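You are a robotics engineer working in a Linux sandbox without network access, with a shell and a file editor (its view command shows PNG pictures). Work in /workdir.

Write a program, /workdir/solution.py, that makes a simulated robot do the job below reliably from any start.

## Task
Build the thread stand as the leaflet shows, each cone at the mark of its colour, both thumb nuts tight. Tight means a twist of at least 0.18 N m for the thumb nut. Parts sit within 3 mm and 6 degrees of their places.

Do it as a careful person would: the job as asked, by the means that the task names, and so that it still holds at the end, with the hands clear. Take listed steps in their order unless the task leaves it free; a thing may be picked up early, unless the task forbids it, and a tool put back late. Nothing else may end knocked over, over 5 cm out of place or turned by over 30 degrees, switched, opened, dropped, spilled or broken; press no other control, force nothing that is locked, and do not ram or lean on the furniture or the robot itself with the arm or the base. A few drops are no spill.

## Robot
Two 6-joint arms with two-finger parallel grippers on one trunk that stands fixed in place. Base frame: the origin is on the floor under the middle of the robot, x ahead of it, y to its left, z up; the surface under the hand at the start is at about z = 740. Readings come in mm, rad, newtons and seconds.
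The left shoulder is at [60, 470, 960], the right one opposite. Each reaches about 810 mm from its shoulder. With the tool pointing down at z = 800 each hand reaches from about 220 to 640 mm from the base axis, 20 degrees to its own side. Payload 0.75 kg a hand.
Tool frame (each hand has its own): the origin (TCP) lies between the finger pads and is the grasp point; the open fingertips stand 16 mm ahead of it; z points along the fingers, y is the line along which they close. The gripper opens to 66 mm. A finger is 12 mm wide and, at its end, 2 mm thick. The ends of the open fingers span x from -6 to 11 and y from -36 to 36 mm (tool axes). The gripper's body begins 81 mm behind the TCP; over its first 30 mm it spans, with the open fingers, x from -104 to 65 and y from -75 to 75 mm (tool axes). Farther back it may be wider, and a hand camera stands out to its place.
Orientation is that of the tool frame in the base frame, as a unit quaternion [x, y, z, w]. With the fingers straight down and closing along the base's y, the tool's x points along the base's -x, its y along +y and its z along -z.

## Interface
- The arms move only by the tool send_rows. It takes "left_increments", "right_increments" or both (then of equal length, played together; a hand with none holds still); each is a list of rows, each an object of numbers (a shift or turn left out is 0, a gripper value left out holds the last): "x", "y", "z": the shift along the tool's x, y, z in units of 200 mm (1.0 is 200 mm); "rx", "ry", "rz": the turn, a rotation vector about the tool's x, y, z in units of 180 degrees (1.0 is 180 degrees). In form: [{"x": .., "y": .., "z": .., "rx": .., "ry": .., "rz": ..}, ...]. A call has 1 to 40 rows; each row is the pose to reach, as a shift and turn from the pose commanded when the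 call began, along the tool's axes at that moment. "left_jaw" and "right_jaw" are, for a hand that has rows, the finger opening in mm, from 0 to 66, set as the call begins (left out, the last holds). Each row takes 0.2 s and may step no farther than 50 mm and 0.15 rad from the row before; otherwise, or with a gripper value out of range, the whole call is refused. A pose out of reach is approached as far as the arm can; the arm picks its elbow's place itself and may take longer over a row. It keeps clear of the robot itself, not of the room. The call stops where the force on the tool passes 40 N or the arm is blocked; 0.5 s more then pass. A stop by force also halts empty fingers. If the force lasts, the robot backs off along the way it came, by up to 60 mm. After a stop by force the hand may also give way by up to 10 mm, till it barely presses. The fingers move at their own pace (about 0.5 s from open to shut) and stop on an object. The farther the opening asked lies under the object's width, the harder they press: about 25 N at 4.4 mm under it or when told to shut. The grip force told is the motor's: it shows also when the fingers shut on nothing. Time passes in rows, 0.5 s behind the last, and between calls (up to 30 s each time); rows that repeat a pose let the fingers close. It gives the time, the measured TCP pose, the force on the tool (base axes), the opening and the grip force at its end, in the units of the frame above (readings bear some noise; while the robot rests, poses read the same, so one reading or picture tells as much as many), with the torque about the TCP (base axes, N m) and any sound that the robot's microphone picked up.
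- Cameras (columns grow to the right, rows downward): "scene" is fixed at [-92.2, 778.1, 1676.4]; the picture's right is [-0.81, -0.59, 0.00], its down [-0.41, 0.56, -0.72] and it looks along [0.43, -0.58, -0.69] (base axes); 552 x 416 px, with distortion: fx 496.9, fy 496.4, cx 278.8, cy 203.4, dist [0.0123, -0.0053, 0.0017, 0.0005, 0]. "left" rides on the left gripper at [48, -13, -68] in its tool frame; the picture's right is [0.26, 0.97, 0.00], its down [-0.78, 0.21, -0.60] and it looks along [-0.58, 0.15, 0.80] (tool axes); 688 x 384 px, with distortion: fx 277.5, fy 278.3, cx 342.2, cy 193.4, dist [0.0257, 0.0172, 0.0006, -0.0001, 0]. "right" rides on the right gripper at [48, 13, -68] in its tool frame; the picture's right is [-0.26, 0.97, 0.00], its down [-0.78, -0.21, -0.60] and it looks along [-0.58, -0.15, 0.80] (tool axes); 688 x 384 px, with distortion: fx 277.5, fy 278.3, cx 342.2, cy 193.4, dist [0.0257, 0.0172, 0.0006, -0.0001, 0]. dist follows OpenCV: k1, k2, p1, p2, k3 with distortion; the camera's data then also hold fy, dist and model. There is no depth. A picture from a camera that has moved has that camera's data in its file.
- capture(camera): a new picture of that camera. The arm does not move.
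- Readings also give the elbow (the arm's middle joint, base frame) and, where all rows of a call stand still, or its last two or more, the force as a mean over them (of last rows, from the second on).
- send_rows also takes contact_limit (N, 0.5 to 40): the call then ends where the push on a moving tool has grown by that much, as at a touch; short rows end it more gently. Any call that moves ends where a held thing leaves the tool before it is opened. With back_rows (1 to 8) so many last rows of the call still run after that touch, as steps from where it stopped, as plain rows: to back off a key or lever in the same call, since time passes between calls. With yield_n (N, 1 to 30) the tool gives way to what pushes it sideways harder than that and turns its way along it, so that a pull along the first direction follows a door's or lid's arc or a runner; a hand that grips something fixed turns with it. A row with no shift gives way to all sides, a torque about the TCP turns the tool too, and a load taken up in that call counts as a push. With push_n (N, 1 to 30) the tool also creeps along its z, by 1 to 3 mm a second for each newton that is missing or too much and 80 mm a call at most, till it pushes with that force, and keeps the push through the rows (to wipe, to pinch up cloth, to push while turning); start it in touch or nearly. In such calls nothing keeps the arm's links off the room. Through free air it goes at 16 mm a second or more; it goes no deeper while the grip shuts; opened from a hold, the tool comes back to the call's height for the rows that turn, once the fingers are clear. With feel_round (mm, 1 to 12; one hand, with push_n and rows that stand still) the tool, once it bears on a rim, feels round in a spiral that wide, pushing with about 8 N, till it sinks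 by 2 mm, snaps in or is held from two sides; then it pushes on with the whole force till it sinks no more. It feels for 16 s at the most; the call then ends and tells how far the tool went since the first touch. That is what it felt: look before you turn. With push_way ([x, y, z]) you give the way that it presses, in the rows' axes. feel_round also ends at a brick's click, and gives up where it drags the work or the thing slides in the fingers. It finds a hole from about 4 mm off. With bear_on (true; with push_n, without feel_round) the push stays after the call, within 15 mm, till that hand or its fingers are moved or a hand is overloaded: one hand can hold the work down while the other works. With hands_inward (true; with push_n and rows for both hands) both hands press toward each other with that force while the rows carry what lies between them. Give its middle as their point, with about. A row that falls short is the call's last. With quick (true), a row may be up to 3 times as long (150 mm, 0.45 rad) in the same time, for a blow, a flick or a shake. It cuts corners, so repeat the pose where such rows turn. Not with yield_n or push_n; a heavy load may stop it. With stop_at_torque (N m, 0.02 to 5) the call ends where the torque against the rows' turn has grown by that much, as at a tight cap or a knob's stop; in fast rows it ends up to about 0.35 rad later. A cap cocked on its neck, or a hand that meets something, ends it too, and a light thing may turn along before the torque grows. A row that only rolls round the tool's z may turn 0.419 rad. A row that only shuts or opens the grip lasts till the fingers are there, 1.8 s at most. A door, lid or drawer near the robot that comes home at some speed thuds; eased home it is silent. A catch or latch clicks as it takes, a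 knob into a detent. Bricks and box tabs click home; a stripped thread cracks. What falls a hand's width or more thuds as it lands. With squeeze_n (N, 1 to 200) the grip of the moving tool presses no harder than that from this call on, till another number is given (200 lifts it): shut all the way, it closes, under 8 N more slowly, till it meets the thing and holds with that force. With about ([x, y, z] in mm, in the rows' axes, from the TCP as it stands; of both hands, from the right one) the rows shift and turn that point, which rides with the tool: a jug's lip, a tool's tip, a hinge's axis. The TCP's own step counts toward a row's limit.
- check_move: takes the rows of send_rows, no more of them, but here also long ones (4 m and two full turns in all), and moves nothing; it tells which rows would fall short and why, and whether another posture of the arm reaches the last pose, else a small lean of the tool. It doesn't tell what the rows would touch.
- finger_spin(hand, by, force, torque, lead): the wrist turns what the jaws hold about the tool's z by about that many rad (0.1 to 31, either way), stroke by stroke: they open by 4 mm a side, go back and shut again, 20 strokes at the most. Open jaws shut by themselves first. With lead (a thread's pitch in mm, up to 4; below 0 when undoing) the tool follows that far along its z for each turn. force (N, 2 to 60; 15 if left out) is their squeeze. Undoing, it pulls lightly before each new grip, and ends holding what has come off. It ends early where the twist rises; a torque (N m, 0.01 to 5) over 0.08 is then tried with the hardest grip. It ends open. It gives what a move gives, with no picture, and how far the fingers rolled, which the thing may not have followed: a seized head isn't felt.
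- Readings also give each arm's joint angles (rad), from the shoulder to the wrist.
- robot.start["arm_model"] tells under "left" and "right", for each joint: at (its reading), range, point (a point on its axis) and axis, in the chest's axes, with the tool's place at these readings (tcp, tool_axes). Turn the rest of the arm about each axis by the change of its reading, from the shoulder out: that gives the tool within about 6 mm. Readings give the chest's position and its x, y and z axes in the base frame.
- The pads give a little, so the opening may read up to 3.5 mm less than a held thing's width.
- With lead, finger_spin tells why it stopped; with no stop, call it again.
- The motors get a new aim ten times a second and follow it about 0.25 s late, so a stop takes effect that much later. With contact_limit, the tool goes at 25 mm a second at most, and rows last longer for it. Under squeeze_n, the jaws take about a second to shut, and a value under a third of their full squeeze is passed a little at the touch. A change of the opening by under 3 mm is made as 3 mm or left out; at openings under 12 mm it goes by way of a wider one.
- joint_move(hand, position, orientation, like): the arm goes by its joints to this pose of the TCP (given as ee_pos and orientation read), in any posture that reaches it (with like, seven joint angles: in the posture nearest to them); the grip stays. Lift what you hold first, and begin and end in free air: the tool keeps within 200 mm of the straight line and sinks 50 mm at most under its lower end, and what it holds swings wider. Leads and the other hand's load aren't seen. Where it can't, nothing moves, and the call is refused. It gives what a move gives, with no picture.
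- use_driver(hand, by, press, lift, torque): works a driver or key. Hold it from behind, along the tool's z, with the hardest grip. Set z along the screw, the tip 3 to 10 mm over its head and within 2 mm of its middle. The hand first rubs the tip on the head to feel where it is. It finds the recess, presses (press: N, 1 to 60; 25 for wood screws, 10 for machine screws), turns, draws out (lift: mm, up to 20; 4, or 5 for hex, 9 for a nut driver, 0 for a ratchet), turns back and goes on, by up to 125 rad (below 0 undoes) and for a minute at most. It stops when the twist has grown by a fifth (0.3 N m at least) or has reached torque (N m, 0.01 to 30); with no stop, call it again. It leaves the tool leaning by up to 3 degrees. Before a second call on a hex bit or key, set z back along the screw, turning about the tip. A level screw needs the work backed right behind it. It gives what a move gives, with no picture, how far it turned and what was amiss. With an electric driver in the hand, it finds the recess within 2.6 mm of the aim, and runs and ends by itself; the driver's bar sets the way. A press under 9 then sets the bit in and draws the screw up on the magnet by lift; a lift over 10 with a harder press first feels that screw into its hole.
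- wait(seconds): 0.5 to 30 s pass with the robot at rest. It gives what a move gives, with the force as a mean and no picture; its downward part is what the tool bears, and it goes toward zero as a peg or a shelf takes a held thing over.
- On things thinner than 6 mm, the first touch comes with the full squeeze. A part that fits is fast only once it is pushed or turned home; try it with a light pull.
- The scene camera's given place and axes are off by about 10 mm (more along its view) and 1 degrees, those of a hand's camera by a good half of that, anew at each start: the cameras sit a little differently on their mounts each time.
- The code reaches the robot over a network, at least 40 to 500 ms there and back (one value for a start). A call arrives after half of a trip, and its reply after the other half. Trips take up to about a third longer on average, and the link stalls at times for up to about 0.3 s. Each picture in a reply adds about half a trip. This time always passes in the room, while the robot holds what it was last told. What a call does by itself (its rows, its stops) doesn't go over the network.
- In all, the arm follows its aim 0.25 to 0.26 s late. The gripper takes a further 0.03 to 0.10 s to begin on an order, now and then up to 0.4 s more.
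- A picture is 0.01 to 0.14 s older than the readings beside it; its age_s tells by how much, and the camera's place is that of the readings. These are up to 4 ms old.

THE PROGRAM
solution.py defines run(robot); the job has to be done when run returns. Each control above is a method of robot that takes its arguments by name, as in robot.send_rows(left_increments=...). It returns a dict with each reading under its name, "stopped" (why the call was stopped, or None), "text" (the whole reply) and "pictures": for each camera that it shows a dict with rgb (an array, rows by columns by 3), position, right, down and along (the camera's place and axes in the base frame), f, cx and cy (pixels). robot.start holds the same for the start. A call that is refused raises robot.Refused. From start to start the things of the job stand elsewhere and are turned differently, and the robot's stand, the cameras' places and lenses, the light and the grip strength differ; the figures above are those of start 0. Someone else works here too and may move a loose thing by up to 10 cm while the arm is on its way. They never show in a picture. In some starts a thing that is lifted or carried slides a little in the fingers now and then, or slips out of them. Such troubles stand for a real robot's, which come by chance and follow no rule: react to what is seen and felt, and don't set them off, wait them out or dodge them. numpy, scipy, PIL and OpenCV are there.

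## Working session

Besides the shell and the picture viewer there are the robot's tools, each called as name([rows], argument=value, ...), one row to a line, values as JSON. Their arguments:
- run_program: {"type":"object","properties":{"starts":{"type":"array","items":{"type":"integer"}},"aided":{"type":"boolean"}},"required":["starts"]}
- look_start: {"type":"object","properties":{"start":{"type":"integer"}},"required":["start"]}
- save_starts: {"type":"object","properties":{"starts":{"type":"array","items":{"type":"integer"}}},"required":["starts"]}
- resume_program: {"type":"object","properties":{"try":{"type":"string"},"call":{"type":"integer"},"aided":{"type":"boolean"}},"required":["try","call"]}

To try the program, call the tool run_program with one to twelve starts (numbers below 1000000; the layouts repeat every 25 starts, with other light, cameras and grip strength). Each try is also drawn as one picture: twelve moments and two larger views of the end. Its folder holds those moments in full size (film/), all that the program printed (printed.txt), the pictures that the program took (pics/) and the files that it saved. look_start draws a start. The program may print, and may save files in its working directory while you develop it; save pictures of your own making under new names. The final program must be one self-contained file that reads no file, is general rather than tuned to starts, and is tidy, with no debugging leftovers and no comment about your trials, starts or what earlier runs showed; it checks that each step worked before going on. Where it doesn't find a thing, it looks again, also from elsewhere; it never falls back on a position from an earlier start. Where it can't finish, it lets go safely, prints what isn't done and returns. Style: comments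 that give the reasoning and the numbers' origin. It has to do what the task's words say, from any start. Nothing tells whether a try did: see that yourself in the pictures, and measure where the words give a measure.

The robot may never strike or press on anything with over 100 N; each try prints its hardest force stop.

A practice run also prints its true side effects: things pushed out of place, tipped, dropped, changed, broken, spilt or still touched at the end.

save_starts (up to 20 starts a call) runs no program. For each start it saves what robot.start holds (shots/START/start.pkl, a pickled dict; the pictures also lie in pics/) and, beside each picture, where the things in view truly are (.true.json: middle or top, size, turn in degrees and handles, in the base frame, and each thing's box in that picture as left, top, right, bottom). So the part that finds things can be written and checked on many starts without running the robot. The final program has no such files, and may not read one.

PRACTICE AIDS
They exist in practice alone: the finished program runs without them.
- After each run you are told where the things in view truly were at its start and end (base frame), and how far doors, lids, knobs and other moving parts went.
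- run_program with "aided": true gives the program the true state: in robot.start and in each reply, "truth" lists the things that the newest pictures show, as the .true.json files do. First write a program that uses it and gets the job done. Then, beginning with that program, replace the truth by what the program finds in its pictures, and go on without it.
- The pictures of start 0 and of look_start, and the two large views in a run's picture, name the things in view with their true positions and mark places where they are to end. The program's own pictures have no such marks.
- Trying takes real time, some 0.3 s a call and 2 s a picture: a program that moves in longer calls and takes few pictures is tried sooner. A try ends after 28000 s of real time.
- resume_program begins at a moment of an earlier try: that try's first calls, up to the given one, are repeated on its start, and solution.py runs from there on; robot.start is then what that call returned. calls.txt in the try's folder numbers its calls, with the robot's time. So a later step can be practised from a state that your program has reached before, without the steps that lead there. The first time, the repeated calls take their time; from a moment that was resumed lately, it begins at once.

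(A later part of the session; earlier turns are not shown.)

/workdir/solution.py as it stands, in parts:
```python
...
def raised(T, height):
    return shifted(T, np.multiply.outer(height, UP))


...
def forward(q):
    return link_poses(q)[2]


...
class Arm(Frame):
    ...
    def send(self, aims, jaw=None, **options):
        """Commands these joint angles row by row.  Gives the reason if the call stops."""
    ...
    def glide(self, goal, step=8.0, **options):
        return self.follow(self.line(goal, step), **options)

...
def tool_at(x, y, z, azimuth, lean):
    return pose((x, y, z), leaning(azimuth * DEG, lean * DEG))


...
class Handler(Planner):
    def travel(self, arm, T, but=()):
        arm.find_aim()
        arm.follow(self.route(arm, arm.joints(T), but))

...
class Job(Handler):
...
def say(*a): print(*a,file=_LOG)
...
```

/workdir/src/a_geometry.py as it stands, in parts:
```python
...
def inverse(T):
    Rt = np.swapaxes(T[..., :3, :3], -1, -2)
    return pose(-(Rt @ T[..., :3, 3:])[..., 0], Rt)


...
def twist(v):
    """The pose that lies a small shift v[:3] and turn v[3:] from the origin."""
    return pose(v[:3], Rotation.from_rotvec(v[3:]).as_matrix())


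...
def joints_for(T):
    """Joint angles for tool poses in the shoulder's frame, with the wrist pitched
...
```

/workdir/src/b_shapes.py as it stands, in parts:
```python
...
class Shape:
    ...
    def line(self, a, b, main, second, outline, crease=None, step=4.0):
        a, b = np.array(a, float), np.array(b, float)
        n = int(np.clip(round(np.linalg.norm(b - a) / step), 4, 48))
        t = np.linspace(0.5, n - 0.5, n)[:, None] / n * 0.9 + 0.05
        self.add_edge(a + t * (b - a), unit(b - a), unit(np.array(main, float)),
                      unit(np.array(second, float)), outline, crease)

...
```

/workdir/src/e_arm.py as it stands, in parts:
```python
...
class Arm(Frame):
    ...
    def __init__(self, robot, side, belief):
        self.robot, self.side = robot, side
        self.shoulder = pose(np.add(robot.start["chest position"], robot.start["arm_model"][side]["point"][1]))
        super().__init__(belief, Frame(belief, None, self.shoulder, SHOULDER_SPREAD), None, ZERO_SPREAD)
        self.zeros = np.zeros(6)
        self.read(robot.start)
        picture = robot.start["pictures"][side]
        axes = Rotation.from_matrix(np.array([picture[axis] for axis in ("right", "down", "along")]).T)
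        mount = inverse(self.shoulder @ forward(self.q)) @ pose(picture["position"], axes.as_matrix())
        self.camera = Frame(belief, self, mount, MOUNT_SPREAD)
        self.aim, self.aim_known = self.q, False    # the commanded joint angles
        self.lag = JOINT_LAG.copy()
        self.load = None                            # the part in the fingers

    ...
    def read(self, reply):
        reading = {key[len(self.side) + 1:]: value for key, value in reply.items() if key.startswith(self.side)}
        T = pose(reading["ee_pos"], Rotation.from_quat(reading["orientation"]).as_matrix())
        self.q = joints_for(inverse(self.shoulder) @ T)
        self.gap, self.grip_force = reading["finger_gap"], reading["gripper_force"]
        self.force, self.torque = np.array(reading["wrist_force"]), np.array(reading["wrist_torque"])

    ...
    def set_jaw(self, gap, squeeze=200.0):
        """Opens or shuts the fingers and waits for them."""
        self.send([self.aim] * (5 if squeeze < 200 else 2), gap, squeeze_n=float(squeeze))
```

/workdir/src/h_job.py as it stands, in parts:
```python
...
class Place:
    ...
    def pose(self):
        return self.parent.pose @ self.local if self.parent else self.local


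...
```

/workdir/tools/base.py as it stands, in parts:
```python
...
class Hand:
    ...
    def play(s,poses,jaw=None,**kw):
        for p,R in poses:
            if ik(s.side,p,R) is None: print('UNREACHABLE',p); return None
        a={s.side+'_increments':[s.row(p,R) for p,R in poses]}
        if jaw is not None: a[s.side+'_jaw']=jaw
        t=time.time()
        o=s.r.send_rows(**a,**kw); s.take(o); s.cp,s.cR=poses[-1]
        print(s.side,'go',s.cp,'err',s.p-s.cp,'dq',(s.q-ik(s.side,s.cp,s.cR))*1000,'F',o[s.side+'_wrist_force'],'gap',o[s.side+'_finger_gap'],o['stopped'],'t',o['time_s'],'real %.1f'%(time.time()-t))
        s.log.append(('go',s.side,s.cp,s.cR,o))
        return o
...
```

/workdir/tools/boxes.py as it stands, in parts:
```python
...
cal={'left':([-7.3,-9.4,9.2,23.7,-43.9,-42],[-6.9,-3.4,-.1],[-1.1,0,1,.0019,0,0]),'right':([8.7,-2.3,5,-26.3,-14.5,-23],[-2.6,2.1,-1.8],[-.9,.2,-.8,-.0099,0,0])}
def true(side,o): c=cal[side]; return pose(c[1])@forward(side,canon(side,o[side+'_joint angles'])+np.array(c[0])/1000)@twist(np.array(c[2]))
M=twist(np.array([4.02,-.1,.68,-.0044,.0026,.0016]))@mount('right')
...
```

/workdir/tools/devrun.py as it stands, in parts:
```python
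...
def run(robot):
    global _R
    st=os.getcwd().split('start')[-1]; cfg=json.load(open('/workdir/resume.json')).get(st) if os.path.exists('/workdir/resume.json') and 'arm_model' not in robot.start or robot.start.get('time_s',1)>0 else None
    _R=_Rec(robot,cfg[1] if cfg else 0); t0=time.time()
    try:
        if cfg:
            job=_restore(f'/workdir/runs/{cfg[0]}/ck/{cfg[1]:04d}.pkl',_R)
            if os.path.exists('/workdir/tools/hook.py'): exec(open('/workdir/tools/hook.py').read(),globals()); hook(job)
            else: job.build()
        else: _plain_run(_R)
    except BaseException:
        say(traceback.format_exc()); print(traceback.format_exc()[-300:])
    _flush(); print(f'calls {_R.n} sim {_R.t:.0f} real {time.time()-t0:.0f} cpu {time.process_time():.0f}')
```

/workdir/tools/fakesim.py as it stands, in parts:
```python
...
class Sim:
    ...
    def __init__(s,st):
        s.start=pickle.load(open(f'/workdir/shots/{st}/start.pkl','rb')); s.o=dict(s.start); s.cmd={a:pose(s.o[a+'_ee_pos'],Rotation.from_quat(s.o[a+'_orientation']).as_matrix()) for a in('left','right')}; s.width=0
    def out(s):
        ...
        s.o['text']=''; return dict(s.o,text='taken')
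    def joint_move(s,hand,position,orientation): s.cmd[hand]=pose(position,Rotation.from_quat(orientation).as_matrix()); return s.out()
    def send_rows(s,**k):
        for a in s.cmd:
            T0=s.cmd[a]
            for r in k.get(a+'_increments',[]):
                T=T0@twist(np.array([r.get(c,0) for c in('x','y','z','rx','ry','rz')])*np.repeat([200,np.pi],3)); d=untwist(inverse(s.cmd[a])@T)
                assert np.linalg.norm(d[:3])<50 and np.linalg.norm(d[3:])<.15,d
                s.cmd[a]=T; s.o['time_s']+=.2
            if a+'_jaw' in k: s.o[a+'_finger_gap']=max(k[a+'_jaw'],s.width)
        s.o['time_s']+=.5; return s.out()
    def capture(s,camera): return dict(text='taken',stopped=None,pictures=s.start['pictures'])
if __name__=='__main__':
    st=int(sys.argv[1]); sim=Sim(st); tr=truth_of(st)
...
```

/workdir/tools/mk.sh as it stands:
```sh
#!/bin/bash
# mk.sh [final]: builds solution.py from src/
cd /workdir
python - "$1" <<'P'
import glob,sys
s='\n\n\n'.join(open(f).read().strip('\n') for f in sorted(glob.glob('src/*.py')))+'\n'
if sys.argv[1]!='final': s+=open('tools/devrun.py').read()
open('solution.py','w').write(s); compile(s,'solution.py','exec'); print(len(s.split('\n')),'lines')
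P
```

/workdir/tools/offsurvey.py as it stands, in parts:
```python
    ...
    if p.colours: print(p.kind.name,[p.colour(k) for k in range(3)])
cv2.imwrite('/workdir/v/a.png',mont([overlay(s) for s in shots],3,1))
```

```bash
cd /workdir && sed -n 30,110p runs/008_start1/log.txt | cut -c1-200; ls runs/008_start3/ov
```

```text
   #35 t70 r glide z117.9 miss [-0.95 -0.29 -2.26] rot [-0.08 -0.02 -0.25] F [1.4 1.2 0.6] g20.5 lag [ 1  9  6  5  0 -8] 
   #36 t71 r glide z117.9 miss [-0.29 -1.27 -2.68] rot [ 0.12  0.18 -0.15] F [-1.9 -1.8 -0.2] g20.5 lag [  1  11  18   2 -10  -8] 
   #37 t72 r glide z117.9 miss [-1.43 -0.41 -1.37] rot [-0.12  0.55  0.48] F [-1.6 -2.6 -1. ] g20.5 lag [-1 19 15 -2 -1 -4] 
   #38 t72 r glide z117.9 miss [1.08 0.77 0.33] rot [ 0.03 -0.19 -0.55] F [1.7 2.2 0. ] g20.5 lag [ 0 28 -2  3  8 -3] 
   #39 t73 r glide z117.9 miss [-1.44 -0.98 -3.57] rot [-0.04  0.32  0.43] F [ 1.2  1.8 -0.3] g20.5 lag [ 0 30  5 -2 -1 -1] 
   #40 t74 r glide z117.9 miss [ 0.18 -1.46 -0.51] rot [ 0.31  0.39 -0.05] F [-1.8 -2.  -0.5] g20.5 lag [ 0 31 15 -2 -1  9] 
   #41 t75 r glide z117.9 miss [-0.09  0.5   0.63] rot [-0.09  0.1  -0.1 ] F [1.4 2.2 0.1] g20.5 lag [ 0 32 -2 -4 14  5] 
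   #42 t76 r glide z117.9 miss [ 0.14  0.93 -0.25] rot [-0.12 -0.19  0.29] F [ 2.7  3.1 -0.8] g20.5 lag [ 0 33 -2  7  9 -5] 
   #43 t78 r glide z105.9 miss [1.07 0.78 5.76] rot [ 0.03 -0.74 -0.04] F [-5.1 -4.8  9.5] g20.5 lag [ 1 -5  0  3  9 -6] 
   #44 t79 r glide z120.9 miss [-1.68 -0.6  -4.69] rot [-0.09  1.01 -0.12] F [ 0.3 -0.9 -3.2] g20.5 lag [ 2 44 10 -1  4  2] 
   #45 t80 r glide z117.9 miss [ 0.23  0.92 -0.98] rot [ 0.19 -0.18  0.05] F [ 2.4  3.5 -0.4] g20.5 lag [ 4 36 -3 -1  9  1] 
   #46 t81 r glide z117.9 miss [-1.68 -2.22 -4.99] rot [-0.    0.64  0.08] F [ 3.6  4.6 -0.6] g20.5 lag [  3  39   5  -6 -10   9] 
   #47 t82 r glide z117.9 miss [-0.94 -1.07 -2.09] rot [ 0.05  0.46 -0.46] F [-0.3 -0.7 -1.9] g20.5 lag [ 0 42 19  4 -5  0] 
   #48 t82 r glide z117.9 miss [1.9  1.14 2.23] rot [ 0.06 -0.34 -0.18] F [-0.4 -0.3 -2.4] g20.5 lag [  1  43  11   3  13 -11] 
   #49 t83 r glide z117.9 miss [ 0.54 -0.   -0.77] rot [ 0.04 -0.17  0.47] F [ 2.6  3.7 -1.3] g20.5 lag [-3 43  0 -7  7 -2] 
   #50 t84 r glide z117.9 miss [-2.18 -1.89 -2.79] rot [-0.04  0.78 -0.29] F [ 1.   0.  -2.7] g20.5 lag [-3 45 13 -4 -1  1] 
   #51 t85 r glide z117.9 miss [2.85 1.09 2.62] rot [ 0.26 -0.56  0.25] F [ 0.1 -0.9 -1.6] g20.5 lag [-2 46 11 -2 11 -1] 
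   #52 t86 r glide z117.9 miss [-2.73 -0.57 -3.35] rot [-0.47  0.34 -0.21] F [ 3.6  3.9 -1.3] g20.5 lag [-3 45  8  5 -4 -4] 
   #53 t88 r glide z105.9 miss [0.34 1.5  6.95] rot [ 0.11 -0.74  0.31] F [-5.  -4.8 10.8] g20.5 lag [ 0 -6 -1 -1 11  2] 
   #54 t89 r glide z120.9 miss [-0.85 -0.65 -4.59] rot [-0.09  0.84  0.1 ] F [-0.9 -0.5 -1.7] g20.5 lag [ 3 39 11 -1  1  5] 
   #55 t90 r glide z117.9 miss [ 1.16  0.95 -0.86] rot [-0.02 -0.15  0.26] F [ 4.   4.2 -0.9] g20.5 lag [-4 50 -7  7 10 -7] 
   #56 t91 r glide z117.9 miss [-1.34 -2.74 -3.61] rot [ 0.25  0.69 -0.78] F [ 2.5  2.7 -1.8] g20.5 lag [-4 52 -2  2  4 -2] 
   #57 t91 r glide z117.9 miss [1.16 2.92 3.27] rot [-0.16 -0.63  0.47] F [-0.1  0.1 -2.5] g20.5 lag [-1 52 11 -6  8 -3] 
   #58 t92 r glide z117.9 miss [-1.82 -2.36 -2.18] rot [-0.03  0.53 -0.18] F [ 1.9  3.8 -2.1] g20.5 lag [ 2 48  1  2 -5  3] 
   #59 t93 r glide z117.9 miss [ 1.99 -0.06  2.82] rot [ 0.23 -0.43  0.3 ] F [ 0.4 -0.7 -1.4] g20.5 lag [-2 36 17  0  3 -2] 
   #60 t94 r glide z117.9 miss [0.59 0.96 2.75] rot [-0.23 -0.22 -0.11] F [ 1.3  1.  -0.9] g20.5 lag [-5 21  6 -1 -2  1] 
   #61 t95 r glide z117.9 miss [-0.68 -0.23  0.42] rot [0.14 0.04 0.22] F [0.3 1.2 2.1] g20.5 lag [-3 10 -5  2  8 -2] 
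   #62 t96 r glide z117.9 miss [-1.12 -0.77 -4.16] rot [-0.24  0.42 -0.16] F [-1.5 -0.8 -0.2] g20.5 lag [ 2 10  6  1  9 -1] 
   #63 t97 r glide z105.9 miss [-0.69 -1.9  -3.29] rot [0.14 0.53 0.43] F [ 0.9 -0.3  1.9] g20.5 lag [-4  9 -5  6 15 -3] 
  #64 t97 r look cpu 0.1: foot[90/12] dish*[52/22]
   #65 t99 r glide z79.8 miss [-1.16 -0.98 -2.84] rot [0.02 0.15 0.21] F [0.3 0.2 0.5] g20.5 lag [-4  6  0  5  5 -5] 
   #66 t101 r glide z57.1 miss [-1.48 -0.87 -2.9 ] rot [-0.04  0.15 -0.12] F [0.2 1.5 1.5] g20.5 lag [  0   6   0   7   5 -11] 
   #67 t102 r glide z34.4 miss [-0.56 -0.57 -0.96] rot [-0.03  0.1   0.28] F [-7.2 -7.   3.8] g20.5 lag [ 3  5 10  8 10 -7] 
   #68 t104 r glide z11.6 miss [-0.26 -0.54  3.84] rot [0.31 0.34 0.46] F [-12.5 -13.    8.5] g20.5 lag [ 5 -2 15  0 29  4] 
  #69 t104 r look cpu 0.1: foot[80/8] dish*[79/13]
   #70 t106 r jaw (44,) -> 43.5 f0.1 F [0.3 1.3 1. ]
   #71 t109 r glide z86.6 miss [-1.45 -1.69 -0.68] rot [ 0.24  0.52 -0.15] F [ 2.4  3.8 -2.1] g43.5 lag [-3 50 -5 -2 -1 -7] 
  #72 t109 r look cpu 0.1: foot[62/33][ 0.2  0.3 -0. ][ 0. -0.  0.] dish[73/21][0.  0.1 1.5][ 0.1 -0.1  0. ]
== checkpoint 72
#72 t109 PICK dish at [ 304. -195.  740.] by right lean 40 score 10.8
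  #74 t118 r travel [ 338. -175.  805.] miss [3.61 1.12 1.11] cpu 0.4 dur 9.0
  #75 t118 r look cpu 0.0:
   #76 t120 r glide z36.8 miss [0.18 2.34 0.52] rot [ 0.45  0.64 -0.38] F [ 2.7  2.5 -1.6] g43.5 lag [-4 46 -4 -1  1  2] 
  #77 t120 r look cpu 0.0:
   #78 t121 r glide z22.7 miss [1.43 0.23 0.72] rot [-0.41  0.71 -0.26] F [ 2.3  2.2 -0.2] g43.5 lag [-3 26 -2 -1 -2 -3] 
   #79 t122 r glide z22.7 miss [0.36 1.05 0.85] rot [0.4  0.36 0.31] F [-3.3 -2.1  0.5] g43.5 lag [  2   2  13  -3 -10  -6] 
   #80 t123 r glide z22.7 miss [ 0.82 -0.76 -1.2 ] rot [-0.23 -0.16 -0.04] F [-1.8 -2.5  1.4] g43.5 lag [-4  8  9  3 -7  6] 
   #81 t124 r glide z22.7 miss [-1.79 -0.62 -2.28] rot [ 0.03 -0.35 -0.16] F [4.7 2.8 1.7] g43.3 lag [-4 33  0 -6  0 -3] 
   #82 t125 r glide z22.7 miss [0.35 1.14 1.74] rot [0.15 0.04 0.09] F [-0.6 -0.3 -2.6] g43.5 lag [ 0 47 10  5 -4 -8] 
   #83 t126 r glide z22.7 miss [ 1.22 -0.87  1.5 ] rot [-0.36  0.15  0.16] F [ 1.7  2.5 -1.1] g43.5 lag [ 1 35 -3  0  5  5] 
   #84 t126 r glide z22.7 miss [-0.36  0.26 -0.36] rot [ 0.11  0.21 -0.24] F [ 1.9  1.8 -0.2] g43.5 lag [ 0 19  1 -6 -2  3] 
   #85 t128 r jaw (0,) -> 20.5 f29.0 F [-2.4 -2.4  1.6]
   #86 t129 r glide z25.0 miss [-0.9  -0.03  1.72] rot [ 0.11 -0.29  0.4 ] F [ 2.2  2.3 -2.2] g20.5 lag [-1 47 -4 -2 -3 -3] 
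  #87 t129 r look cpu 0.0: dish*[69/22][-0.6 -0.5  0.5][-0.2 -0.  -0. ]
#87 t129 PUT the middle dish at [441. 104. 754.]
  #89 t141 r travel [437. 102. 891.] miss [-1.2   0.57 -4.98] cpu 1.9 dur 11.9
  #90 t141 r look cpu 0.1: foot[77/9] dish*[63/22]
   #91 t143 r glide z120.0 miss [-0.04  1.74 -2.71] rot [-0.17 -0.18  0.36] F [ 3.1  6.  -0.7] g20.5 lag [ 1 47 -6 12  9 -9] 
  #92 t143 r look cpu 0.2: foot[53/10] dish*[65/22]
   #93 t144 r glide z118.0 miss [-0.07 -2.3  -4.69] rot [ 0.66  0.31 -0.42] F [ 2.8  7.8 -1.4] g20.5 lag [ 4 53 -2 -1 -2 11] 
   #94 t145 r glide z118.0 miss [-0.54 -0.24 -3.4 ] rot [-0.21  0.2  -0.48] F [ 0.5  3.3 -1.3] g20.5 lag [ 3 54 14 -4  4  2] 
   #95 t146 r glide z118.0 miss [ 1.03 -1.68 -1.35] rot [0.33 0.07 0.2 ] F [ 1.5  1.7 -2.6] g20.5 lag [-3 54 18  6 -9 -6] 
   #96 t147 r glide z118.0 miss [-1.75  0.43  0.58] rot [ 0.24  0.05 -0.04] F [ 0.4 -0.4 -2.6] g20.5 lag [  0  55  14 -12   2  15] 
   #97 t148 r glide z118.0 miss [-0.95  1.21  0.15] rot [-0.63  0.09 -0.33] F [ 4.3  6.5 -0.9] g20.5 lag [ 3 52  6  0  4  1] 
   #98 t149 r glide z118.0 miss [ 1.71 -1.07  4.16] rot [ 0.43 -0.06  0.39] F [-1.9 -3.1 -1.3] g20.5 lag [ -3  41   4  11   6 -11] 
   #99 t150 r glide z118.0 miss [-0.87  0.53  0.01] rot [-0.14 -0.02 -0.13] F [ 3.   5.1 -0.6] g20.5 lag [-3 39 -3  3 10 -1] 
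   #100 t151 r glide z118.0 miss [-0.53 -0.   -0.2 ] rot [ 0.03 -0.1  -0.07] F [-0.1 -2.5 -1.1] g20.5 lag [ 2 30 17  2 -6 -2] 
   #101 t152 r glide z106.0 miss [ 0.79 -0.33 -0.21] rot [-0.03 -0.14  0.09] F [1.3 1.4 1.4] g20.5 lag [ 3  8  0 10  6 -9] 
  #102 t152 r look cpu 0.2: foot[75/9] dish*[60/22]
   #103 t154 r glide z82.1 miss [ 0.65 -0.66 -1.05] rot [ 0.19 -0.21  0.29] F [-0.1  1.8  1.4] g20.5 lag [-1  9  2  3  6  2] 
   #104 t156 r glide z58.7 miss [ 0.27 -0.74 -0.6 ] rot [ 0.24 -0.06  0.18] F [0.6 0.5 1.4] g20.5 lag [ 1  9 -2  6 12 -3] 
   #105 t158 r glide z35.2 miss [ 0.06 -0.79 -1.21] rot [-0.05  0.02  0.08] F [-2.1 -3.6  1.1] g20.5 lag [ 3  7 11 11  5 -8] 
   #106 t159 r glide z11.7 miss [0.34 0.86 4.08] rot [-0.07 -0.26  0.18] F [ -9.9 -11.4   5.2] g20.5 lag [  0   3  19  11  12 -10] 
  #107 t159 r look cpu 0.1: foot[77/7] dish*[67/16]
   #108 t162 r jaw (44,) -> 43.5 f0.0 F [-0.5 -1.4  0.2]
   #109 t164 r glide z80.3 miss [-0.3   1.3   0.69] rot [-0.46 -0.16 -0.06] F [ 2.5  4.9 -2. ] g43.5 lag [ -5  53  -3  15   2 -16] 
  #110 t164 r look cpu 0.1: foot[65/20][ 0.1 -0.2  0. ][ 0. -0. -0.] dish[73/24][0.1 0.1 1.1][-0.1  0.3  0. ]
== checkpoint 110
#110 t164 PICK dish at [ 681. -245.  740.] by right lean 35 score 7.7
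  #111 t172 r travel [ 648. -236.  808.] miss [ 1.79 -1.49  2.96] cpu 0.9 dur 7.4
  #112 t172 r look cpu 0.0:
0005.jpg
0007.jpg
0009.jpg
0011.jpg
0014.jpg
0016.jpg
0018.jpg
0020.jpg
```

```bash
cd /workdir && cat > tools/fric.py <<'E'
import glob,pickle,sys
for f in sorted(glob.glob('/workdir/src/[a-e]_*.py')): exec(open(f).read())
np.set_printoptions(precision=1,suppress=True,linewidth=170)
def load(run):
    f=open(f'/workdir/runs/{run}/replies.pkl','rb'); out=[]
    while True:
        try: out.append(pickle.load(f))
        except EOFError: return out
def track(run):
    log=load(run); st=log[0][3]; rec=[]
    sh={s:pose(np.add(st["chest position"],st["arm_model"][s]["point"][1])) for s in('left','right')}
    def q(o,s): return joints_for(inverse(sh[s])@pose(o[s+'_ee_pos'],Rotation.from_quat(o[s+'_orientation']).as_matrix()))
    cmd={}; last={s:q(st,s) for s in sh}
    for n,name,kw,o in log[1:]:
        if name=='joint_move': s=kw['hand']; cmd[s]=pose(kw['position'],Rotation.from_quat(kw['orientation']).as_matrix())
        if name=='send_rows':
            for s in sh:
                if s+'_increments' in kw:
                    Ts=[cmd[s]@twist(np.array([r.get(c,0) for c in('x','y','z','rx','ry','rz')])*np.repeat([200,np.pi],3)) for r in kw[s+'_increments']]
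                    a0=joints_for(inverse(sh[s])@cmd[s]); aims=joints_for(inverse(sh[s])@np.array(Ts)); cmd[s]=Ts[-1]
                    rec.append(dict(n=n,side=s,a0=a0,aims=aims,q0=last[s],q1=q(o,s),F=np.array(o[s+'_wrist_force']),kw=kw,gap=o[s+'_finger_gap'],raw=o[s+'_joint angles']))
        if 'left_ee_pos' in o: last={s:q(o,s) for s in sh}
    return rec
if __name__=='__main__':
    import cv2
    rec=[r for run in sys.argv[1:] for r in track(run) if np.linalg.norm(r['F'])<8.5 and len(r['aims'])<=2 and r['side']=='right' and 'squeeze_n' not in r['kw']]
    print(len(rec)); im=np.full((900,1350,3),255,np.uint8)
    for j in range(6):
        ox,oy=225+450*(j%3),225+450*(j//3); k=3 if j==1 else 6
        for g in range(-60,70,10):
            if abs(g*k)<215:
                cv2.line(im,(ox+g*k,oy-210),(ox+g*k,oy+210),(225,225,225) if g else (150,150,150)); cv2.line(im,(ox-210,oy+g*k),(ox+210,oy+g*k),(225,225,225) if g else (150,150,150))
        for r in rec:
            trial=(r['q0']-r['aims'][-1])[j]*1000; d=(r['q1']-r['q0'])[j]*1000
            cv2.circle(im,(int(ox+trial*k),int(oy-d*k)),2,(255,0,0) if r['gap']>30 else (0,0,255),-1)
        cv2.putText(im,f'j{j}',(ox-200,oy-195),0,.6,(0,0,0))
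    cv2.imwrite('/workdir/v/a.png',im)
E
python tools/fric.py 008_start1 008_start5
```

```text
55
```

View /workdir/v/a.png

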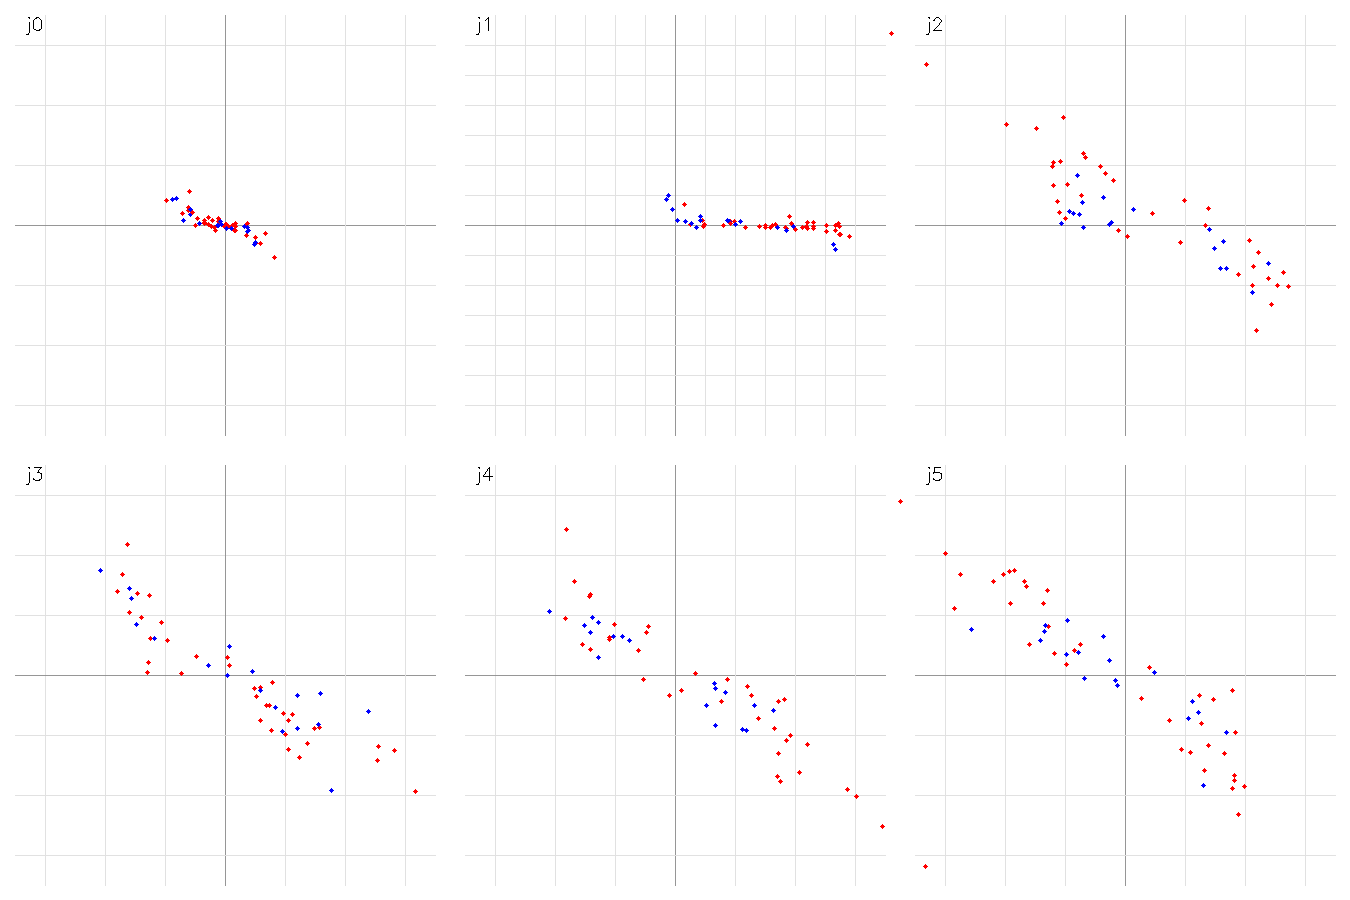

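```bash
cd /workdir && cat > tools/exp1.py <<'E'
def _exp(robot):
    job=Job(robot); arm=job.left
    job.travel(arm,tool_at(430,250,1080,-20,30)); arm.glide(raised(arm.pose,-20),4)
    def show(t): say(t,'aim',((arm.aim-a0)*1000).round(1),'q',((arm.q-q0)*1000).round(1),'p',(forward(arm.q)-forward(q0))[:3,3].round(1))
    a0,q0=arm.aim.copy(),arm.q.copy(); say('lag',(q0-a0)*1000)
    for _ in range(4): arm.send([arm.aim]); show('zero')
    for _ in range(2): arm.send([arm.aim]*4); show('zero4')
    for way in (1,-1):
        for _ in range(16): arm.send([arm.aim+way*np.array([1,0,2,2,2,2])*1e-3]); show('step')
    for way in (1,-1):
        for _ in range(14): arm.send([arm.aim+way*np.array([0,0,2,0,0,0])*1e-3]); show('elbow')
    for _ in range(5):
        for way in (1,-1): arm.send(list(arm.aim+way*np.linspace(0,1,5)[1:,None]*np.array([20,0,40,40,40,40])*1e-3)); show('big')
    c=arm.aim.copy()
    for _ in range(5):
        arm.send([c+(-1)**(k//2)*(1-(k//2)/8)*np.array([8,0,20,15,15,15])*1e-3 for k in range(16)]+[c]); show('shake')
_plain_run=_exp
E
tools/mk.sh && cat tools/exp1.py >> solution.py; rm -f resume.json
```

```text
1665 lines
```

run_program(starts=[1], aided=true)

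```text
start 1: the program ran to its end; ended at 100 s after 84 calls; force stops 0; side effects: none; picture: runs/009_start1/film.png
truly, at the start (base frame, mm): thread stand foot middle [448.0, 104.0, 797.0], turned -91.0 degrees; square post middle [550.0, 303.0, 866.0], turned -90.0 degrees; square post middle [610.0, 303.0, 866.0], turned -90.0 degrees; cone dish middle [312.0, -195.0, 750.0], turned 51.0 degrees; cone holder middle [559.0, 103.0, 757.0], turned -8.0 degrees; binding thread cone middle [604.0, 399.0, 824.0], turned -84.0 degrees; cone dish middle [497.0, -173.0, 750.0], turned -88.0 degrees; cone holder middle [587.0, 180.0, 757.0], turned -175.0 degrees; binding thread cone middle [313.0, 411.0, 824.0], turned 136.0 degrees; cone dish middle [690.0, -244.0, 750.0], turned 95.0 degrees; cone holder middle [610.0, 98.0, 757.0], turned 67.0 degrees; binding thread cone middle [453.0, 406.0, 824.0], turned 3.0 degrees; thread guide bar middle [316.0, 116.0, 758.0], turned -78.0 degrees; thumb nut middle [549.0, -10.0, 749.0], turned -81.0 degrees; thumb nut middle [588.0, -212.0, 749.0], turned 104.0 degrees; chain divider middle [430.0, -340.0, 755.0], turned -88.0 degrees
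truly, at the end (base frame, mm): thread stand foot middle [448.0, 104.0, 797.0], turned -91.0 degrees; square post middle [550.0, 303.0, 866.0], turned -90.0 degrees; square post middle [610.0, 303.0, 866.0], turned -90.0 degrees; cone dish middle [312.0, -195.0, 750.0], turned 51.0 degrees; cone holder middle [559.0, 103.0, 757.0], turned -8.0 degrees; binding thread cone middle [604.0, 399.0, 824.0], turned -84.0 degrees; cone dish middle [497.0, -173.0, 750.0], turned -88.0 degrees; cone holder middle [587.0, 180.0, 757.0], turned -175.0 degrees; binding thread cone middle [313.0, 411.0, 824.0], turned 136.0 degrees; cone dish middle [690.0, -244.0, 750.0], turned 95.0 degrees; cone holder middle [610.0, 98.0, 757.0], turned 67.0 degrees; binding thread cone middle [453.0, 406.0, 824.0], turned 3.0 degrees; thread guide bar middle [316.0, 116.0, 758.0], turned -78.0 degrees; thumb nut middle [549.0, -10.0, 749.0], turned -81.0 degrees; thumb nut middle [588.0, -212.0, 749.0], turned 104.0 degrees; chain divider middle [430.0, -340.0, 755.0], turned -88.0 degrees
calls 84 sim 100 real 111 cpu 1
```

```bash
cd /workdir && cat runs/009_start1/log.txt | sed 's/  */ /g' | cut -c1-150
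```

```text
 #2 t4 l travel [ 430. 250. 1080.] miss [ 0. 0.5 -0.7] cpu 0.1 dur 4.4
 #3 t6 l glide z319.3 miss [-0.7 0.4 0.7] rot [ 0.05 -0.27 -0.11] F [ 1.1 -0.8 1.6] g65.9 lag [-2 11 2 -2 1 1] 
lag [-2.08 11.31 1.91 -2.25 0.62 1.35]
zero aim [0. 0. 0. 0. 0. 0.] q [ 0.1 -0.3 1.7 0.1 -1.4 -0.1] p [-0.1 0.1 -0.4]
zero aim [0. 0. 0. 0. 0. 0.] q [-0.4 0.2 2.2 0.5 -2.2 -0.9] p [-0.1 -0.1 -0.7]
zero aim [0. 0. 0. 0. 0. 0.] q [ 0.3 1.2 0.8 -1.1 0.2 0.2] p [-0.1 -0. -0.9]
zero aim [0. 0. 0. 0. 0. 0.] q [ 0.4 0.8 1.6 -1.1 -0.2 0.2] p [-0.2 0.1 -1. ]
zero4 aim [0. 0. 0. 0. 0. 0.] q [-0.1 0.6 2.8 1.4 -0.2 -1.2] p [-0.3 0.4 -1.3]
zero4 aim [0. 0. 0. 0. 0. 0.] q [-0. 0.2 3.9 1.4 -0.9 -1.3] p [-0.4 0.5 -1.5]
step aim [1. 0. 2. 2. 2. 2.] q [ 2.4 0. 5.5 -0.5 -3.3 4. ] p [-0. 1.1 -1.9]
step aim [2. 0. 4. 4. 4. 4.] q [ 3.4 -0.4 5.7 -0.7 4.2 7.4] p [-0.9 2.3 -2.5]
step aim [3. 0. 6. 6. 6. 6.] q [3.9 0.2 5.7 0.1 6.5 7.3] p [-1. 2.8 -3. ]
step aim [4. 0. 8. 8. 8. 8.] q [ 2.5 1. 8. 15.9 7.5 4.4] p [-0.3 4.7 -3.9]
step aim [ 5. 0. 10. 10. 10. 10.] q [ 4. -0.4 12.7 12.2 4.8 6.8] p [-0.9 5.1 -5. ]
step aim [ 6. 0. 12. 12. 12. 12.] q [ 4.8 0.1 12.2 10. 6.4 10.6] p [-1. 5.2 -5.2]
step aim [ 7. 0. 14. 14. 14. 14.] q [ 4.5 0.4 13.5 13.9 11.4 10.8] p [-1.6 6.3 -6.2]
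step aim [ 8. 0. 16. 16. 16. 16.] q [ 5.1 0.2 14.6 15.1 15.5 13.3] p [-2.1 7.3 -6.9]
step aim [ 9. 0. 18. 18. 18. 18.] q [ 7.1 0. 17. 15.3 16.1 14.8] p [-2.2 8.4 -7.8]
step aim [10. 0. 20. 20. 20. 20.] q [ 8.3 -0.5 18.4 16.2 20. 17.9] p [-2.7 9.6 -8.5]
step aim [11. 0. 22. 22. 22. 22.] q [ 9.5 0.4 21.7 18.1 21.5 17.9] p [ -3. 10.8 -10.2]
step aim [12. 0. 24. 24. 24. 24.] q [ 9.8 -0.4 23.2 29.5 20.8 18.4] p [ -2.1 12.6 -10.1]
step aim [13. 0. 26. 26. 26. 26.] q [10.2 0.8 26.3 28.7 23.2 18.6] p [ -2.9 13.2 -12. ]
step aim [14. 0. 28. 28. 28. 28.] q [11.4 0.2 26.9 29.6 28. 21.8] p [ -3.4 14.4 -12.4]
step aim [15. 0. 30. 30. 30. 30.] q [12.5 0.5 28.5 31.3 26.7 22.1] p [ -3.1 15.1 -13. ]
step aim [16. 0. 32. 32. 32. 32.] q [14.2 0.1 29.7 31.6 28.3 23.8] p [ -3.2 16.1 -13.4]
step aim [15. 0. 30. 30. 30. 30.] q [13.9 -0.2 30.4 32.9 30.6 23.2] p [ -3.6 16.5 -13.7]
step aim [14. 0. 28. 28. 28. 28.] q [14.1 -0.3 30.8 29.6 31.6 24.3] p [ -4.1 16.3 -14. ]
step aim [13. 0. 26. 26. 26. 26.] q [15.2 -0.8 31.4 26.9 30.5 26.2] p [ -4.1 16.3 -14. ]
step aim [12. 0. 24. 24. 24. 24.] q [14.4 0.6 29.9 27.4 25.9 25.2] p [ -3.2 15.3 -13.6]
step aim [11. 0. 22. 22. 22. 22.] q [14.7 0.5 29.7 25.7 25.3 24.1] p [ -3.2 15.1 -13.5]
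step aim [10. 0. 20. 20. 20. 20.] q [12.5 -0.2 30.3 21.5 23.9 18.9] p [ -4. 13.7 -13.4]
step aim [ 9. 0. 18. 18. 18. 18.] q [12.8 -0.1 27.5 19. 25.7 20.4] p [ -3.9 13.3 -12.6]
step aim [ 8. 0. 16. 16. 16. 16.] q [12.5 0.4 26.4 18.5 23.9 18.3] p [ -3.5 12.8 -12.2]
step aim [ 7. 0. 14. 14. 14. 14.] q [11.4 0. 25.5 17.5 15.3 15.2] p [ -2.5 11.2 -11. ]
step aim [ 6. 0. 12. 12. 12. 12.] q [ 9.1 0.8 21.7 16.3 17.8 13.8] p [ -2.7 10. -10.1]
step aim [ 5. 0. 10. 10. 10. 10.] q [ 7.3 0.6 21. 19. 16.8 9.3] p [-2.6 9.5 -9.6]
step aim [4. 0. 8. 8. 8. 8.] q [ 7.3 1.2 19.2 13.5 9.4 10.8] p [-1.7 7.7 -8.6]
step aim [3. 0. 6. 6. 6. 6.] q [ 5.5 0.3 19. 11.9 7.4 7.4] p [-2. 6.6 -8. ]
step aim [2. 0. 4. 4. 4. 4.] q [ 2.4 -0.3 15.1 14.5 7.6 -0. ] p [-1.8 5.4 -6.2]
step aim [1. 0. 2. 2. 2. 2.] q [ 3.1 0.3 13.5 7.2 7.6 1.5] p [-2. 4.5 -6. ]
step aim [0. 0. 0. 0. 0. 0.] q [ 3.7 1. 11.6 0.4 1.7 4.2] p [-1.3 2.9 -5.2]
elbow aim [0. 0. 2. 0. 0. 0.] q [ 4.5 -0.6 13.8 -2. -4.6 5.8] p [-1. 2.5 -4.8]
elbow aim [0. 0. 4. 0. 0. 0.] q [ 4.5 -0.1 12.9 -4.7 -2.8 4.5] p [-1.3 2.2 -4.9]
elbow aim [0. 0. 6. 0. 0. 0.] q [ 4.3 0.2 12.2 -5.2 -2.4 6.6] p [-1.3 2. -4.8]
elbow aim [0. 0. 8. 0. 0. 0.] q [ 4. 0.3 12.5 -4.4 -2.7 3.9] p [-1.3 2. -4.9]
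elbow aim [ 0. 0. 10. 0. 0. 0.] q [ 3.1 0.2 11.8 -3. 0.8 2.8] p [-1.7 2.2 -4.9]
elbow aim [ 0. 0. 12. 0. 0. 0.] q [ 3.4 0.1 12.3 -3.1 0.4 3.1] p [-1.7 2.3 -5. ]
elbow aim [ 0. 0. 14. 0. 0. 0.] q [ 3.2 -0.2 12.9 -2.9 0.1 2.8] p [-1.8 2.3 -5.1]
elbow aim [ 0. 0. 16. 0. 0. 0.] q [ 4.9 0.1 13. -7.7 0.2 8.2] p [-1.9 2.3 -5.4]
elbow aim [ 0. 0. 18. 0. 0. 0.] q [ 3.6 0.4 14.4 -4. -0.3 3.4] p [-2. 2.4 -5.9]
elbow aim [ 0. 0. 20. 0. 0. 0.] q [ 3.5 -0.3 18.4 -3.2 -1. 4.8] p [-2.6 2.9 -7.1]
elbow aim [ 0. 0. 22. 0. 0. 0.] q [ 4.5 1.6 17.5 -5.8 1.8 6.5] p [-2.7 3. -7.9]
elbow aim [ 0. 0. 24. 0. 0. 0.] q [ 3.3 0.3 24.3 -1.9 -2.5 1.2] p [-3.3 3.5 -9.5]
elbow aim [ 0. 0. 26. 0. 0. 0.] q [ 3.6 1.1 23.8 -3.1 -1.1 2. ] p [-3.4 3.5 -9.8]
elbow aim [ 0. 0. 28. 0. 0. 0.] q [ 3.7 0.7 24.9 -3.1 -1.8 2. ] p [ -3.5 3.6 -10. ]
elbow aim [ 0. 0. 26. 0. 0. 0.] q [ 3.2 0. 26.6 -2.7 -2.8 1.2] p [ -3.8 3.6 -10.3]
elbow aim [ 0. 0. 24. 0. 0. 0.] q [ 3.2 0.1 26.9 -2.6 -3.2 1.1] p [ -3.8 3.6 -10.4]
elbow aim [ 0. 0. 22. 0. 0. 0.] q [ 4. 0.8 25.3 -4.9 -0.3 4.8] p [ -3.9 3.7 -10.4]
elbow aim [ 0. 0. 20. 0. 0. 0.] q [ 3.6 0.9 25.2 -3.7 2.5 4.1] p [ -4.2 4. -10.6]
elbow aim [ 0. 0. 18. 0. 0. 0.] q [ 3.6 0.8 25. -2.5 0.5 3.9] p [ -3.8 3.9 -10.3]
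elbow aim [ 0. 0. 16. 0. 0. 0.] q [ 2.8 0.4 25.1 -1.1 -0.8 2.5] p [ -3.7 3.7 -10. ]
elbow aim [ 0. 0. 14. 0. 0. 0.] q [ 2.7 1.7 20.7 -1.3 2.3 2.9] p [-3.3 3.4 -9.1]
elbow aim [ 0. 0. 12. 0. 0. 0.] q [ 2.8 1.4 20.5 -0.3 0.9 2.6] p [-3. 3.4 -8.8]
elbow aim [ 0. 0. 10. 0. 0. 0.] q [ 2.7 0.5 19.2 1.2 1.6 -0. ] p [-2.8 3.5 -7.9]
elbow aim [0. 0. 8. 0. 0. 0.] q [ 2.2 1.3 15.6 1.1 4.4 -0. ] p [-2.6 3.2 -7.1]
elbow aim [0. 0. 6. 0. 0. 0.] q [ 1.9 1. 14.4 1.3 1. -0.2] p [-2. 2.6 -6.2]
elbow aim [0. 0. 4. 0. 0. 0.] q [ 3.2 1. 14.2 -2.2 0.1 4.4] p [-1.9 2.5 -6.1]
elbow aim [0. 0. 2. 0. 0. 0.] q [ 2.2 0.6 14.3 0. -1.1 0.4] p [-1.8 2.3 -5.8]
elbow aim [0. 0. 0. 0. 0. 0.] q [ 2. 0.7 10.5 1.4 1. -1.9] p [-1.3 2.2 -4.5]
big aim [20. 0. 40. 40. 40. 40.] q [16. 1.2 37. 44.7 36.9 30.6] p [ -4.1 20.3 -17. ]
big aim [0. 0. 0. 0. 0. 0.] q [ 6. 1.7 9.9 2.7 10.8 4. ] p [-1.5 4.8 -5.6]
big aim [20. 0. 40. 40. 40. 40.] q [18. 1.1 36.9 42. 36.1 31.5] p [ -3.8 20.6 -16.9]
big aim [0. 0. 0. 0. 0. 0.] q [ 4.5 1. 9.4 3.4 12.2 2.5] p [-1.9 4.5 -5.2]
big aim [20. 0. 40. 40. 40. 40.] q [17.9 0.5 39.5 42.9 34.1 28.7] p [ -4. 20.8 -17.5]
big aim [0. 0. 0. 0. 0. 0.] q [ 3.7 0.4 10.8 4.6 7.3 -1.3] p [-1.6 4. -5. ]
big aim [20. 0. 40. 40. 40. 40.] q [20.4 1.4 39.6 37.6 31. 41.3] p [ -3.5 20.6 -17.8]
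big aim [0. 0. 0. 0. 0. 0.] q [ 4.9 0.7 12.8 1.8 6.5 4.8] p [-1.8 4.2 -5.9]
big aim [20. 0. 40. 40. 40. 40.] q [18.2 1.5 36.4 37.8 34.4 33.1] p [ -3.8 19.8 -16.9]
big aim [0. 0. 0. 0. 0. 0.] q [ 3.6 1.3 12.1 1.5 8.4 3.9] p [-2.2 3.8 -6.1]
shake aim [0. 0. 0. 0. 0. 0.] q [ 0.2 1.5 3.1 2.3 1.2 -1.2] p [-0.3 0.8 -1.9]
shake aim [0. 0. 0. 0. 0. 0.] q [ 4.3 1.2 7.4 -1.4 -1.8 5.8] p [-0.1 2. -3.3]
shake aim [0. 0. 0. 0. 0. 0.] q [ -0.7 0.6 4.9 5.5 1.1 -11.9] p [-0.6 1.1 -2.2]
shake aim [0. 0. 0. 0. 0. 0.] q [-1.1 2.1 2.5 -0.1 2.2 -1.6] p [-0.8 0. -2.1]
shake aim [0. 0. 0. 0. 0. 0.] q [-0.7 0.8 7.1 6. -1. -5.9] p [-0.6 1.2 -2.9]
```

```bash
cd /workdir && cat > /tmp/t.py <<'E'
exec(open('/workdir/tools/fric.py').read().split("if __name__")[0])
rec=track('009_start1'); q0=rec[1]['q1']; 
for r in rec[1:26]+rec[40:48]+rec[-5:]:
    raw=np.delete(np.array(r['raw']),2); print(((r['aims'][-1]-q0)*1000).round(0),((r['q1']-q0)*1000).round(0),((raw-q0)*1000).round(0), (forward(raw)-forward(r['q1']))[:3,3])
d=np.array([np.delete(np.array(r['raw']),2)-r['q1'] for r in rec]); print(d.mean(0)*1000,d.std(0)*1000)
print(rec[3]['raw'], load('009_start1')[4][3]['left_orientation'],load('009_start1')[4][3]['left_ee_pos'])
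E
python /tmp/t.py | sed 's/  */ /g'
```

```text
[ 2. -11. -2. 2. -1. -1.] [0. 0. 0. 0. 0. 0.] [1183. -0. -0. -295. 2. 589.] [ -0.4 438.2 -0. ]
[ 2. -11. -2. 2. -1. -1.] [ 0. -0. 2. 0. -1. -0.] [1183. -0. -0. -295. -0. 591.] [ -0.1 438.4 0.6]
[ 2. -11. -2. 2. -1. -1.] [-0. 0. 2. 0. -2. -1.] [1183. -0. 2. -295. -0. 591.] [ -0.4 438.3 0.1]
[ 2. -11. -2. 2. -1. -1.] [ 0. 1. 1. -1. 0. 0.] [1183. -0. 2. -295. -0. 591.] [ -0.4 438.2 0.3]
[ 2. -11. -2. 2. -1. -1.] [ 0. 1. 2. -1. -0. 0.] [1181. -0. 2. -295. -0. 591.] [ 0.1 437.4 0.4]
[ 2. -11. -2. 2. -1. -1.] [-0. 1. 3. 1. -0. -1.] [1181. -0. 4. -295. -0. 591.] [ -0.1 436.9 -0.1]
[ 2. -11. -2. 2. -1. -1.] [-0. 0. 4. 1. -1. -1.] [1181. -0. 4. -295. -2. 591.] [ 0.3 437. 0.3]
[ 3. -11. 0. 4. 1. 1.] [ 2. 0. 6. -0. -3. 4.] [1179. -0. 4. -295. -0. 587.] [ 0. 435.4 0.5]
[ 4. -11. 2. 6. 3. 3.] [ 3. -0. 6. -1. 4. 7.] [1179. -0. 4. -296. 7. 586.] [ 0.1 433.3 0.5]
[ 5. -11. 4. 8. 5. 5.] [4. 0. 6. 0. 7. 7.] [1179. -0. 5. -298. 7. 584.] [ 0.2 432.4 0.6]
[ 6. -11. 6. 10. 7. 7.] [ 2. 1. 8. 16. 7. 4.] [1179. -0. 9. -309. 7. 584.] [ -0.2 428.6 0.2]
[ 7. -11. 8. 12. 9. 9.] [ 4. -0. 13. 12. 5. 7.] [1177. -0. 10. -307. 7. 582.] [ 0.5 427.6 0.9]
[ 8. -11. 10. 14. 11. 11.] [ 5. 0. 12. 10. 6. 11.] [1177. -0. 12. -307. 7. 580.] [ 0.2 427.3 0.3]
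[ 9. -11. 12. 16. 13. 13.] [ 4. 0. 14. 14. 11. 11.] [1177. -0. 14. -310. 12. 580.] [ 0.1 425. 0.1]
[ 10. -11. 14. 18. 15. 15.] [ 5. 0. 15. 15. 15. 13.] [1177. -0. 14. -312. 18. 579.] [ -0.1 423.1 0.3]
[ 11. -11. 16. 20. 17. 17.] [ 7. 0. 17. 15. 16. 15.] [1176. -0. 16. -312. 18. 577.] [ -0.1 421.4 0.4]
[ 12. -11. 18. 22. 19. 19.] [ 8. -0. 18. 16. 20. 18.] [1174. -0. 17. -314. 23. 574.] [ 0.1 418.5 0.3]
[ 13. -11. 20. 24. 21. 21.] [ 9. 0. 22. 18. 21. 18.] [1172. -0. 21. -314. 23. 572.] [ 0.1 416.1 0.5]
[ 14. -11. 22. 26. 23. 23.] [10. -0. 23. 29. 21. 18.] [1172. -0. 23. -324. 23. 574.] [ -0.2 412.7 -0.1]
[ 15. -11. 24. 28. 25. 25.] [10. 1. 26. 29. 23. 19.] [1172. -0. 26. -324. 23. 574.] [ 0.1 411.7 0.6]
[ 16. -11. 26. 30. 27. 27.] [11. 0. 27. 30. 28. 22.] [1170. -0. 26. -326. 28. 570.] [ 0.5 409. 0.7]
[ 17. -11. 28. 32. 29. 29.] [13. 1. 29. 31. 27. 22.] [1170. -0. 28. -326. 28. 568.] [ -0.2 408. 0.5]
[ 18. -11. 30. 34. 31. 31.] [14. 0. 30. 32. 28. 24.] [1169. -0. 30. -328. 30. 565.] [ -0.3 405.9 -0. ]
[ 17. -11. 28. 32. 29. 29.] [14. -0. 30. 33. 31. 23.] [1169. -0. 30. -328. 32. 565.] [ -0.2 405.3 0.1]
[ 16. -11. 26. 30. 27. 27.] [14. -0. 31. 30. 32. 24.] [1169. -0. 30. -324. 33. 565.] [ -0.2 405.9 0.2]
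[ 2. -11. 0. 2. -1. -1.] [ 5. -1. 14. -2. -5. 6.] [1179. 2. 12. -296. -2. 587.] [ 0.2 433.3 -0.4]
[ 2. -11. 2. 2. -1. -1.] [ 4. -0. 13. -5. -3. 4.] [1179. 2. 12. -293. -2. 587.] [ 0.2 434. -0.4]
[ 2. -11. 4. 2. -1. -1.] [ 4. 0. 12. -5. -2. 7.] [1179. 2. 10. -291. -2. 587.] [ 0.4 434.7 0.3]
[ 2. -11. 6. 2. -1. -1.] [ 4. 0. 12. -4. -3. 4.] [1179. 2. 10. -291. -2. 587.] [ 0.4 434.7 0.4]
[ 2. -11. 8. 2. -1. -1.] [ 3. 0. 12. -3. 1. 3.] [1179. 2. 10. -291. 2. 586.] [ 0.2 434. -0. ]
[ 2. -11. 10. 2. -1. -1.] [ 3. 0. 12. -3. 0. 3.] [1179. 2. 10. -291. 2. 587.] [ 0.2 433.9 0.1]
[ 2. -11. 12. 2. -1. -1.] [ 3. -0. 13. -3. 0. 3.] [1179. 2. 12. -291. 2. 587.] [ -0. 433.7 -0.6]
[ 2. -11. 14. 2. -1. -1.] [ 5. 0. 13. -8. 0. 8.] [1179. 2. 12. -291. 2. 587.] [ 0.1 433.7 -0.3]
[ 2. -11. -2. 2. -1. -1.] [ 0. 1. 3. 2. 1. -1.] [1183. 2. 2. -298. 4. 593.] [ -0.3 436.7 0.1]
[ 2. -11. -2. 2. -1. -1.] [ 4. 1. 7. -1. -2. 6.] [1179. 2. 7. -296. -0. 586.] [ -0.1 434.2 -0.1]
[ 2. -11. -2. 2. -1. -1.] [ -1. 1. 5. 5. 1. -12.] [1183. 2. 4. -300. 2. 600.] [ 0.1 436.1 -0.1]
[ 2. -11. -2. 2. -1. -1.] [-1. 2. 3. -0. 2. -2.] [1183. 2. 2. -295. 4. 589.] [ -0.1 437.9 0.3]
[ 2. -11. -2. 2. -1. -1.] [-1. 1. 7. 6. -1. -6.] [1183. 2. 5. -300. -0. 594.] [ 0.2 436.1 0.4]
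[1171.1 0.6 -1.1 -313.2 1. 573. ] [10.1 0.9 1.1 27.8 1.1 20. ]
[0.592, -0.091, 0.0, 1.77, -0.147, 0.951, 0.295] [0.168, 0.95, -0.046, 0.258] [429.2, 251.0, 1059.6]
```

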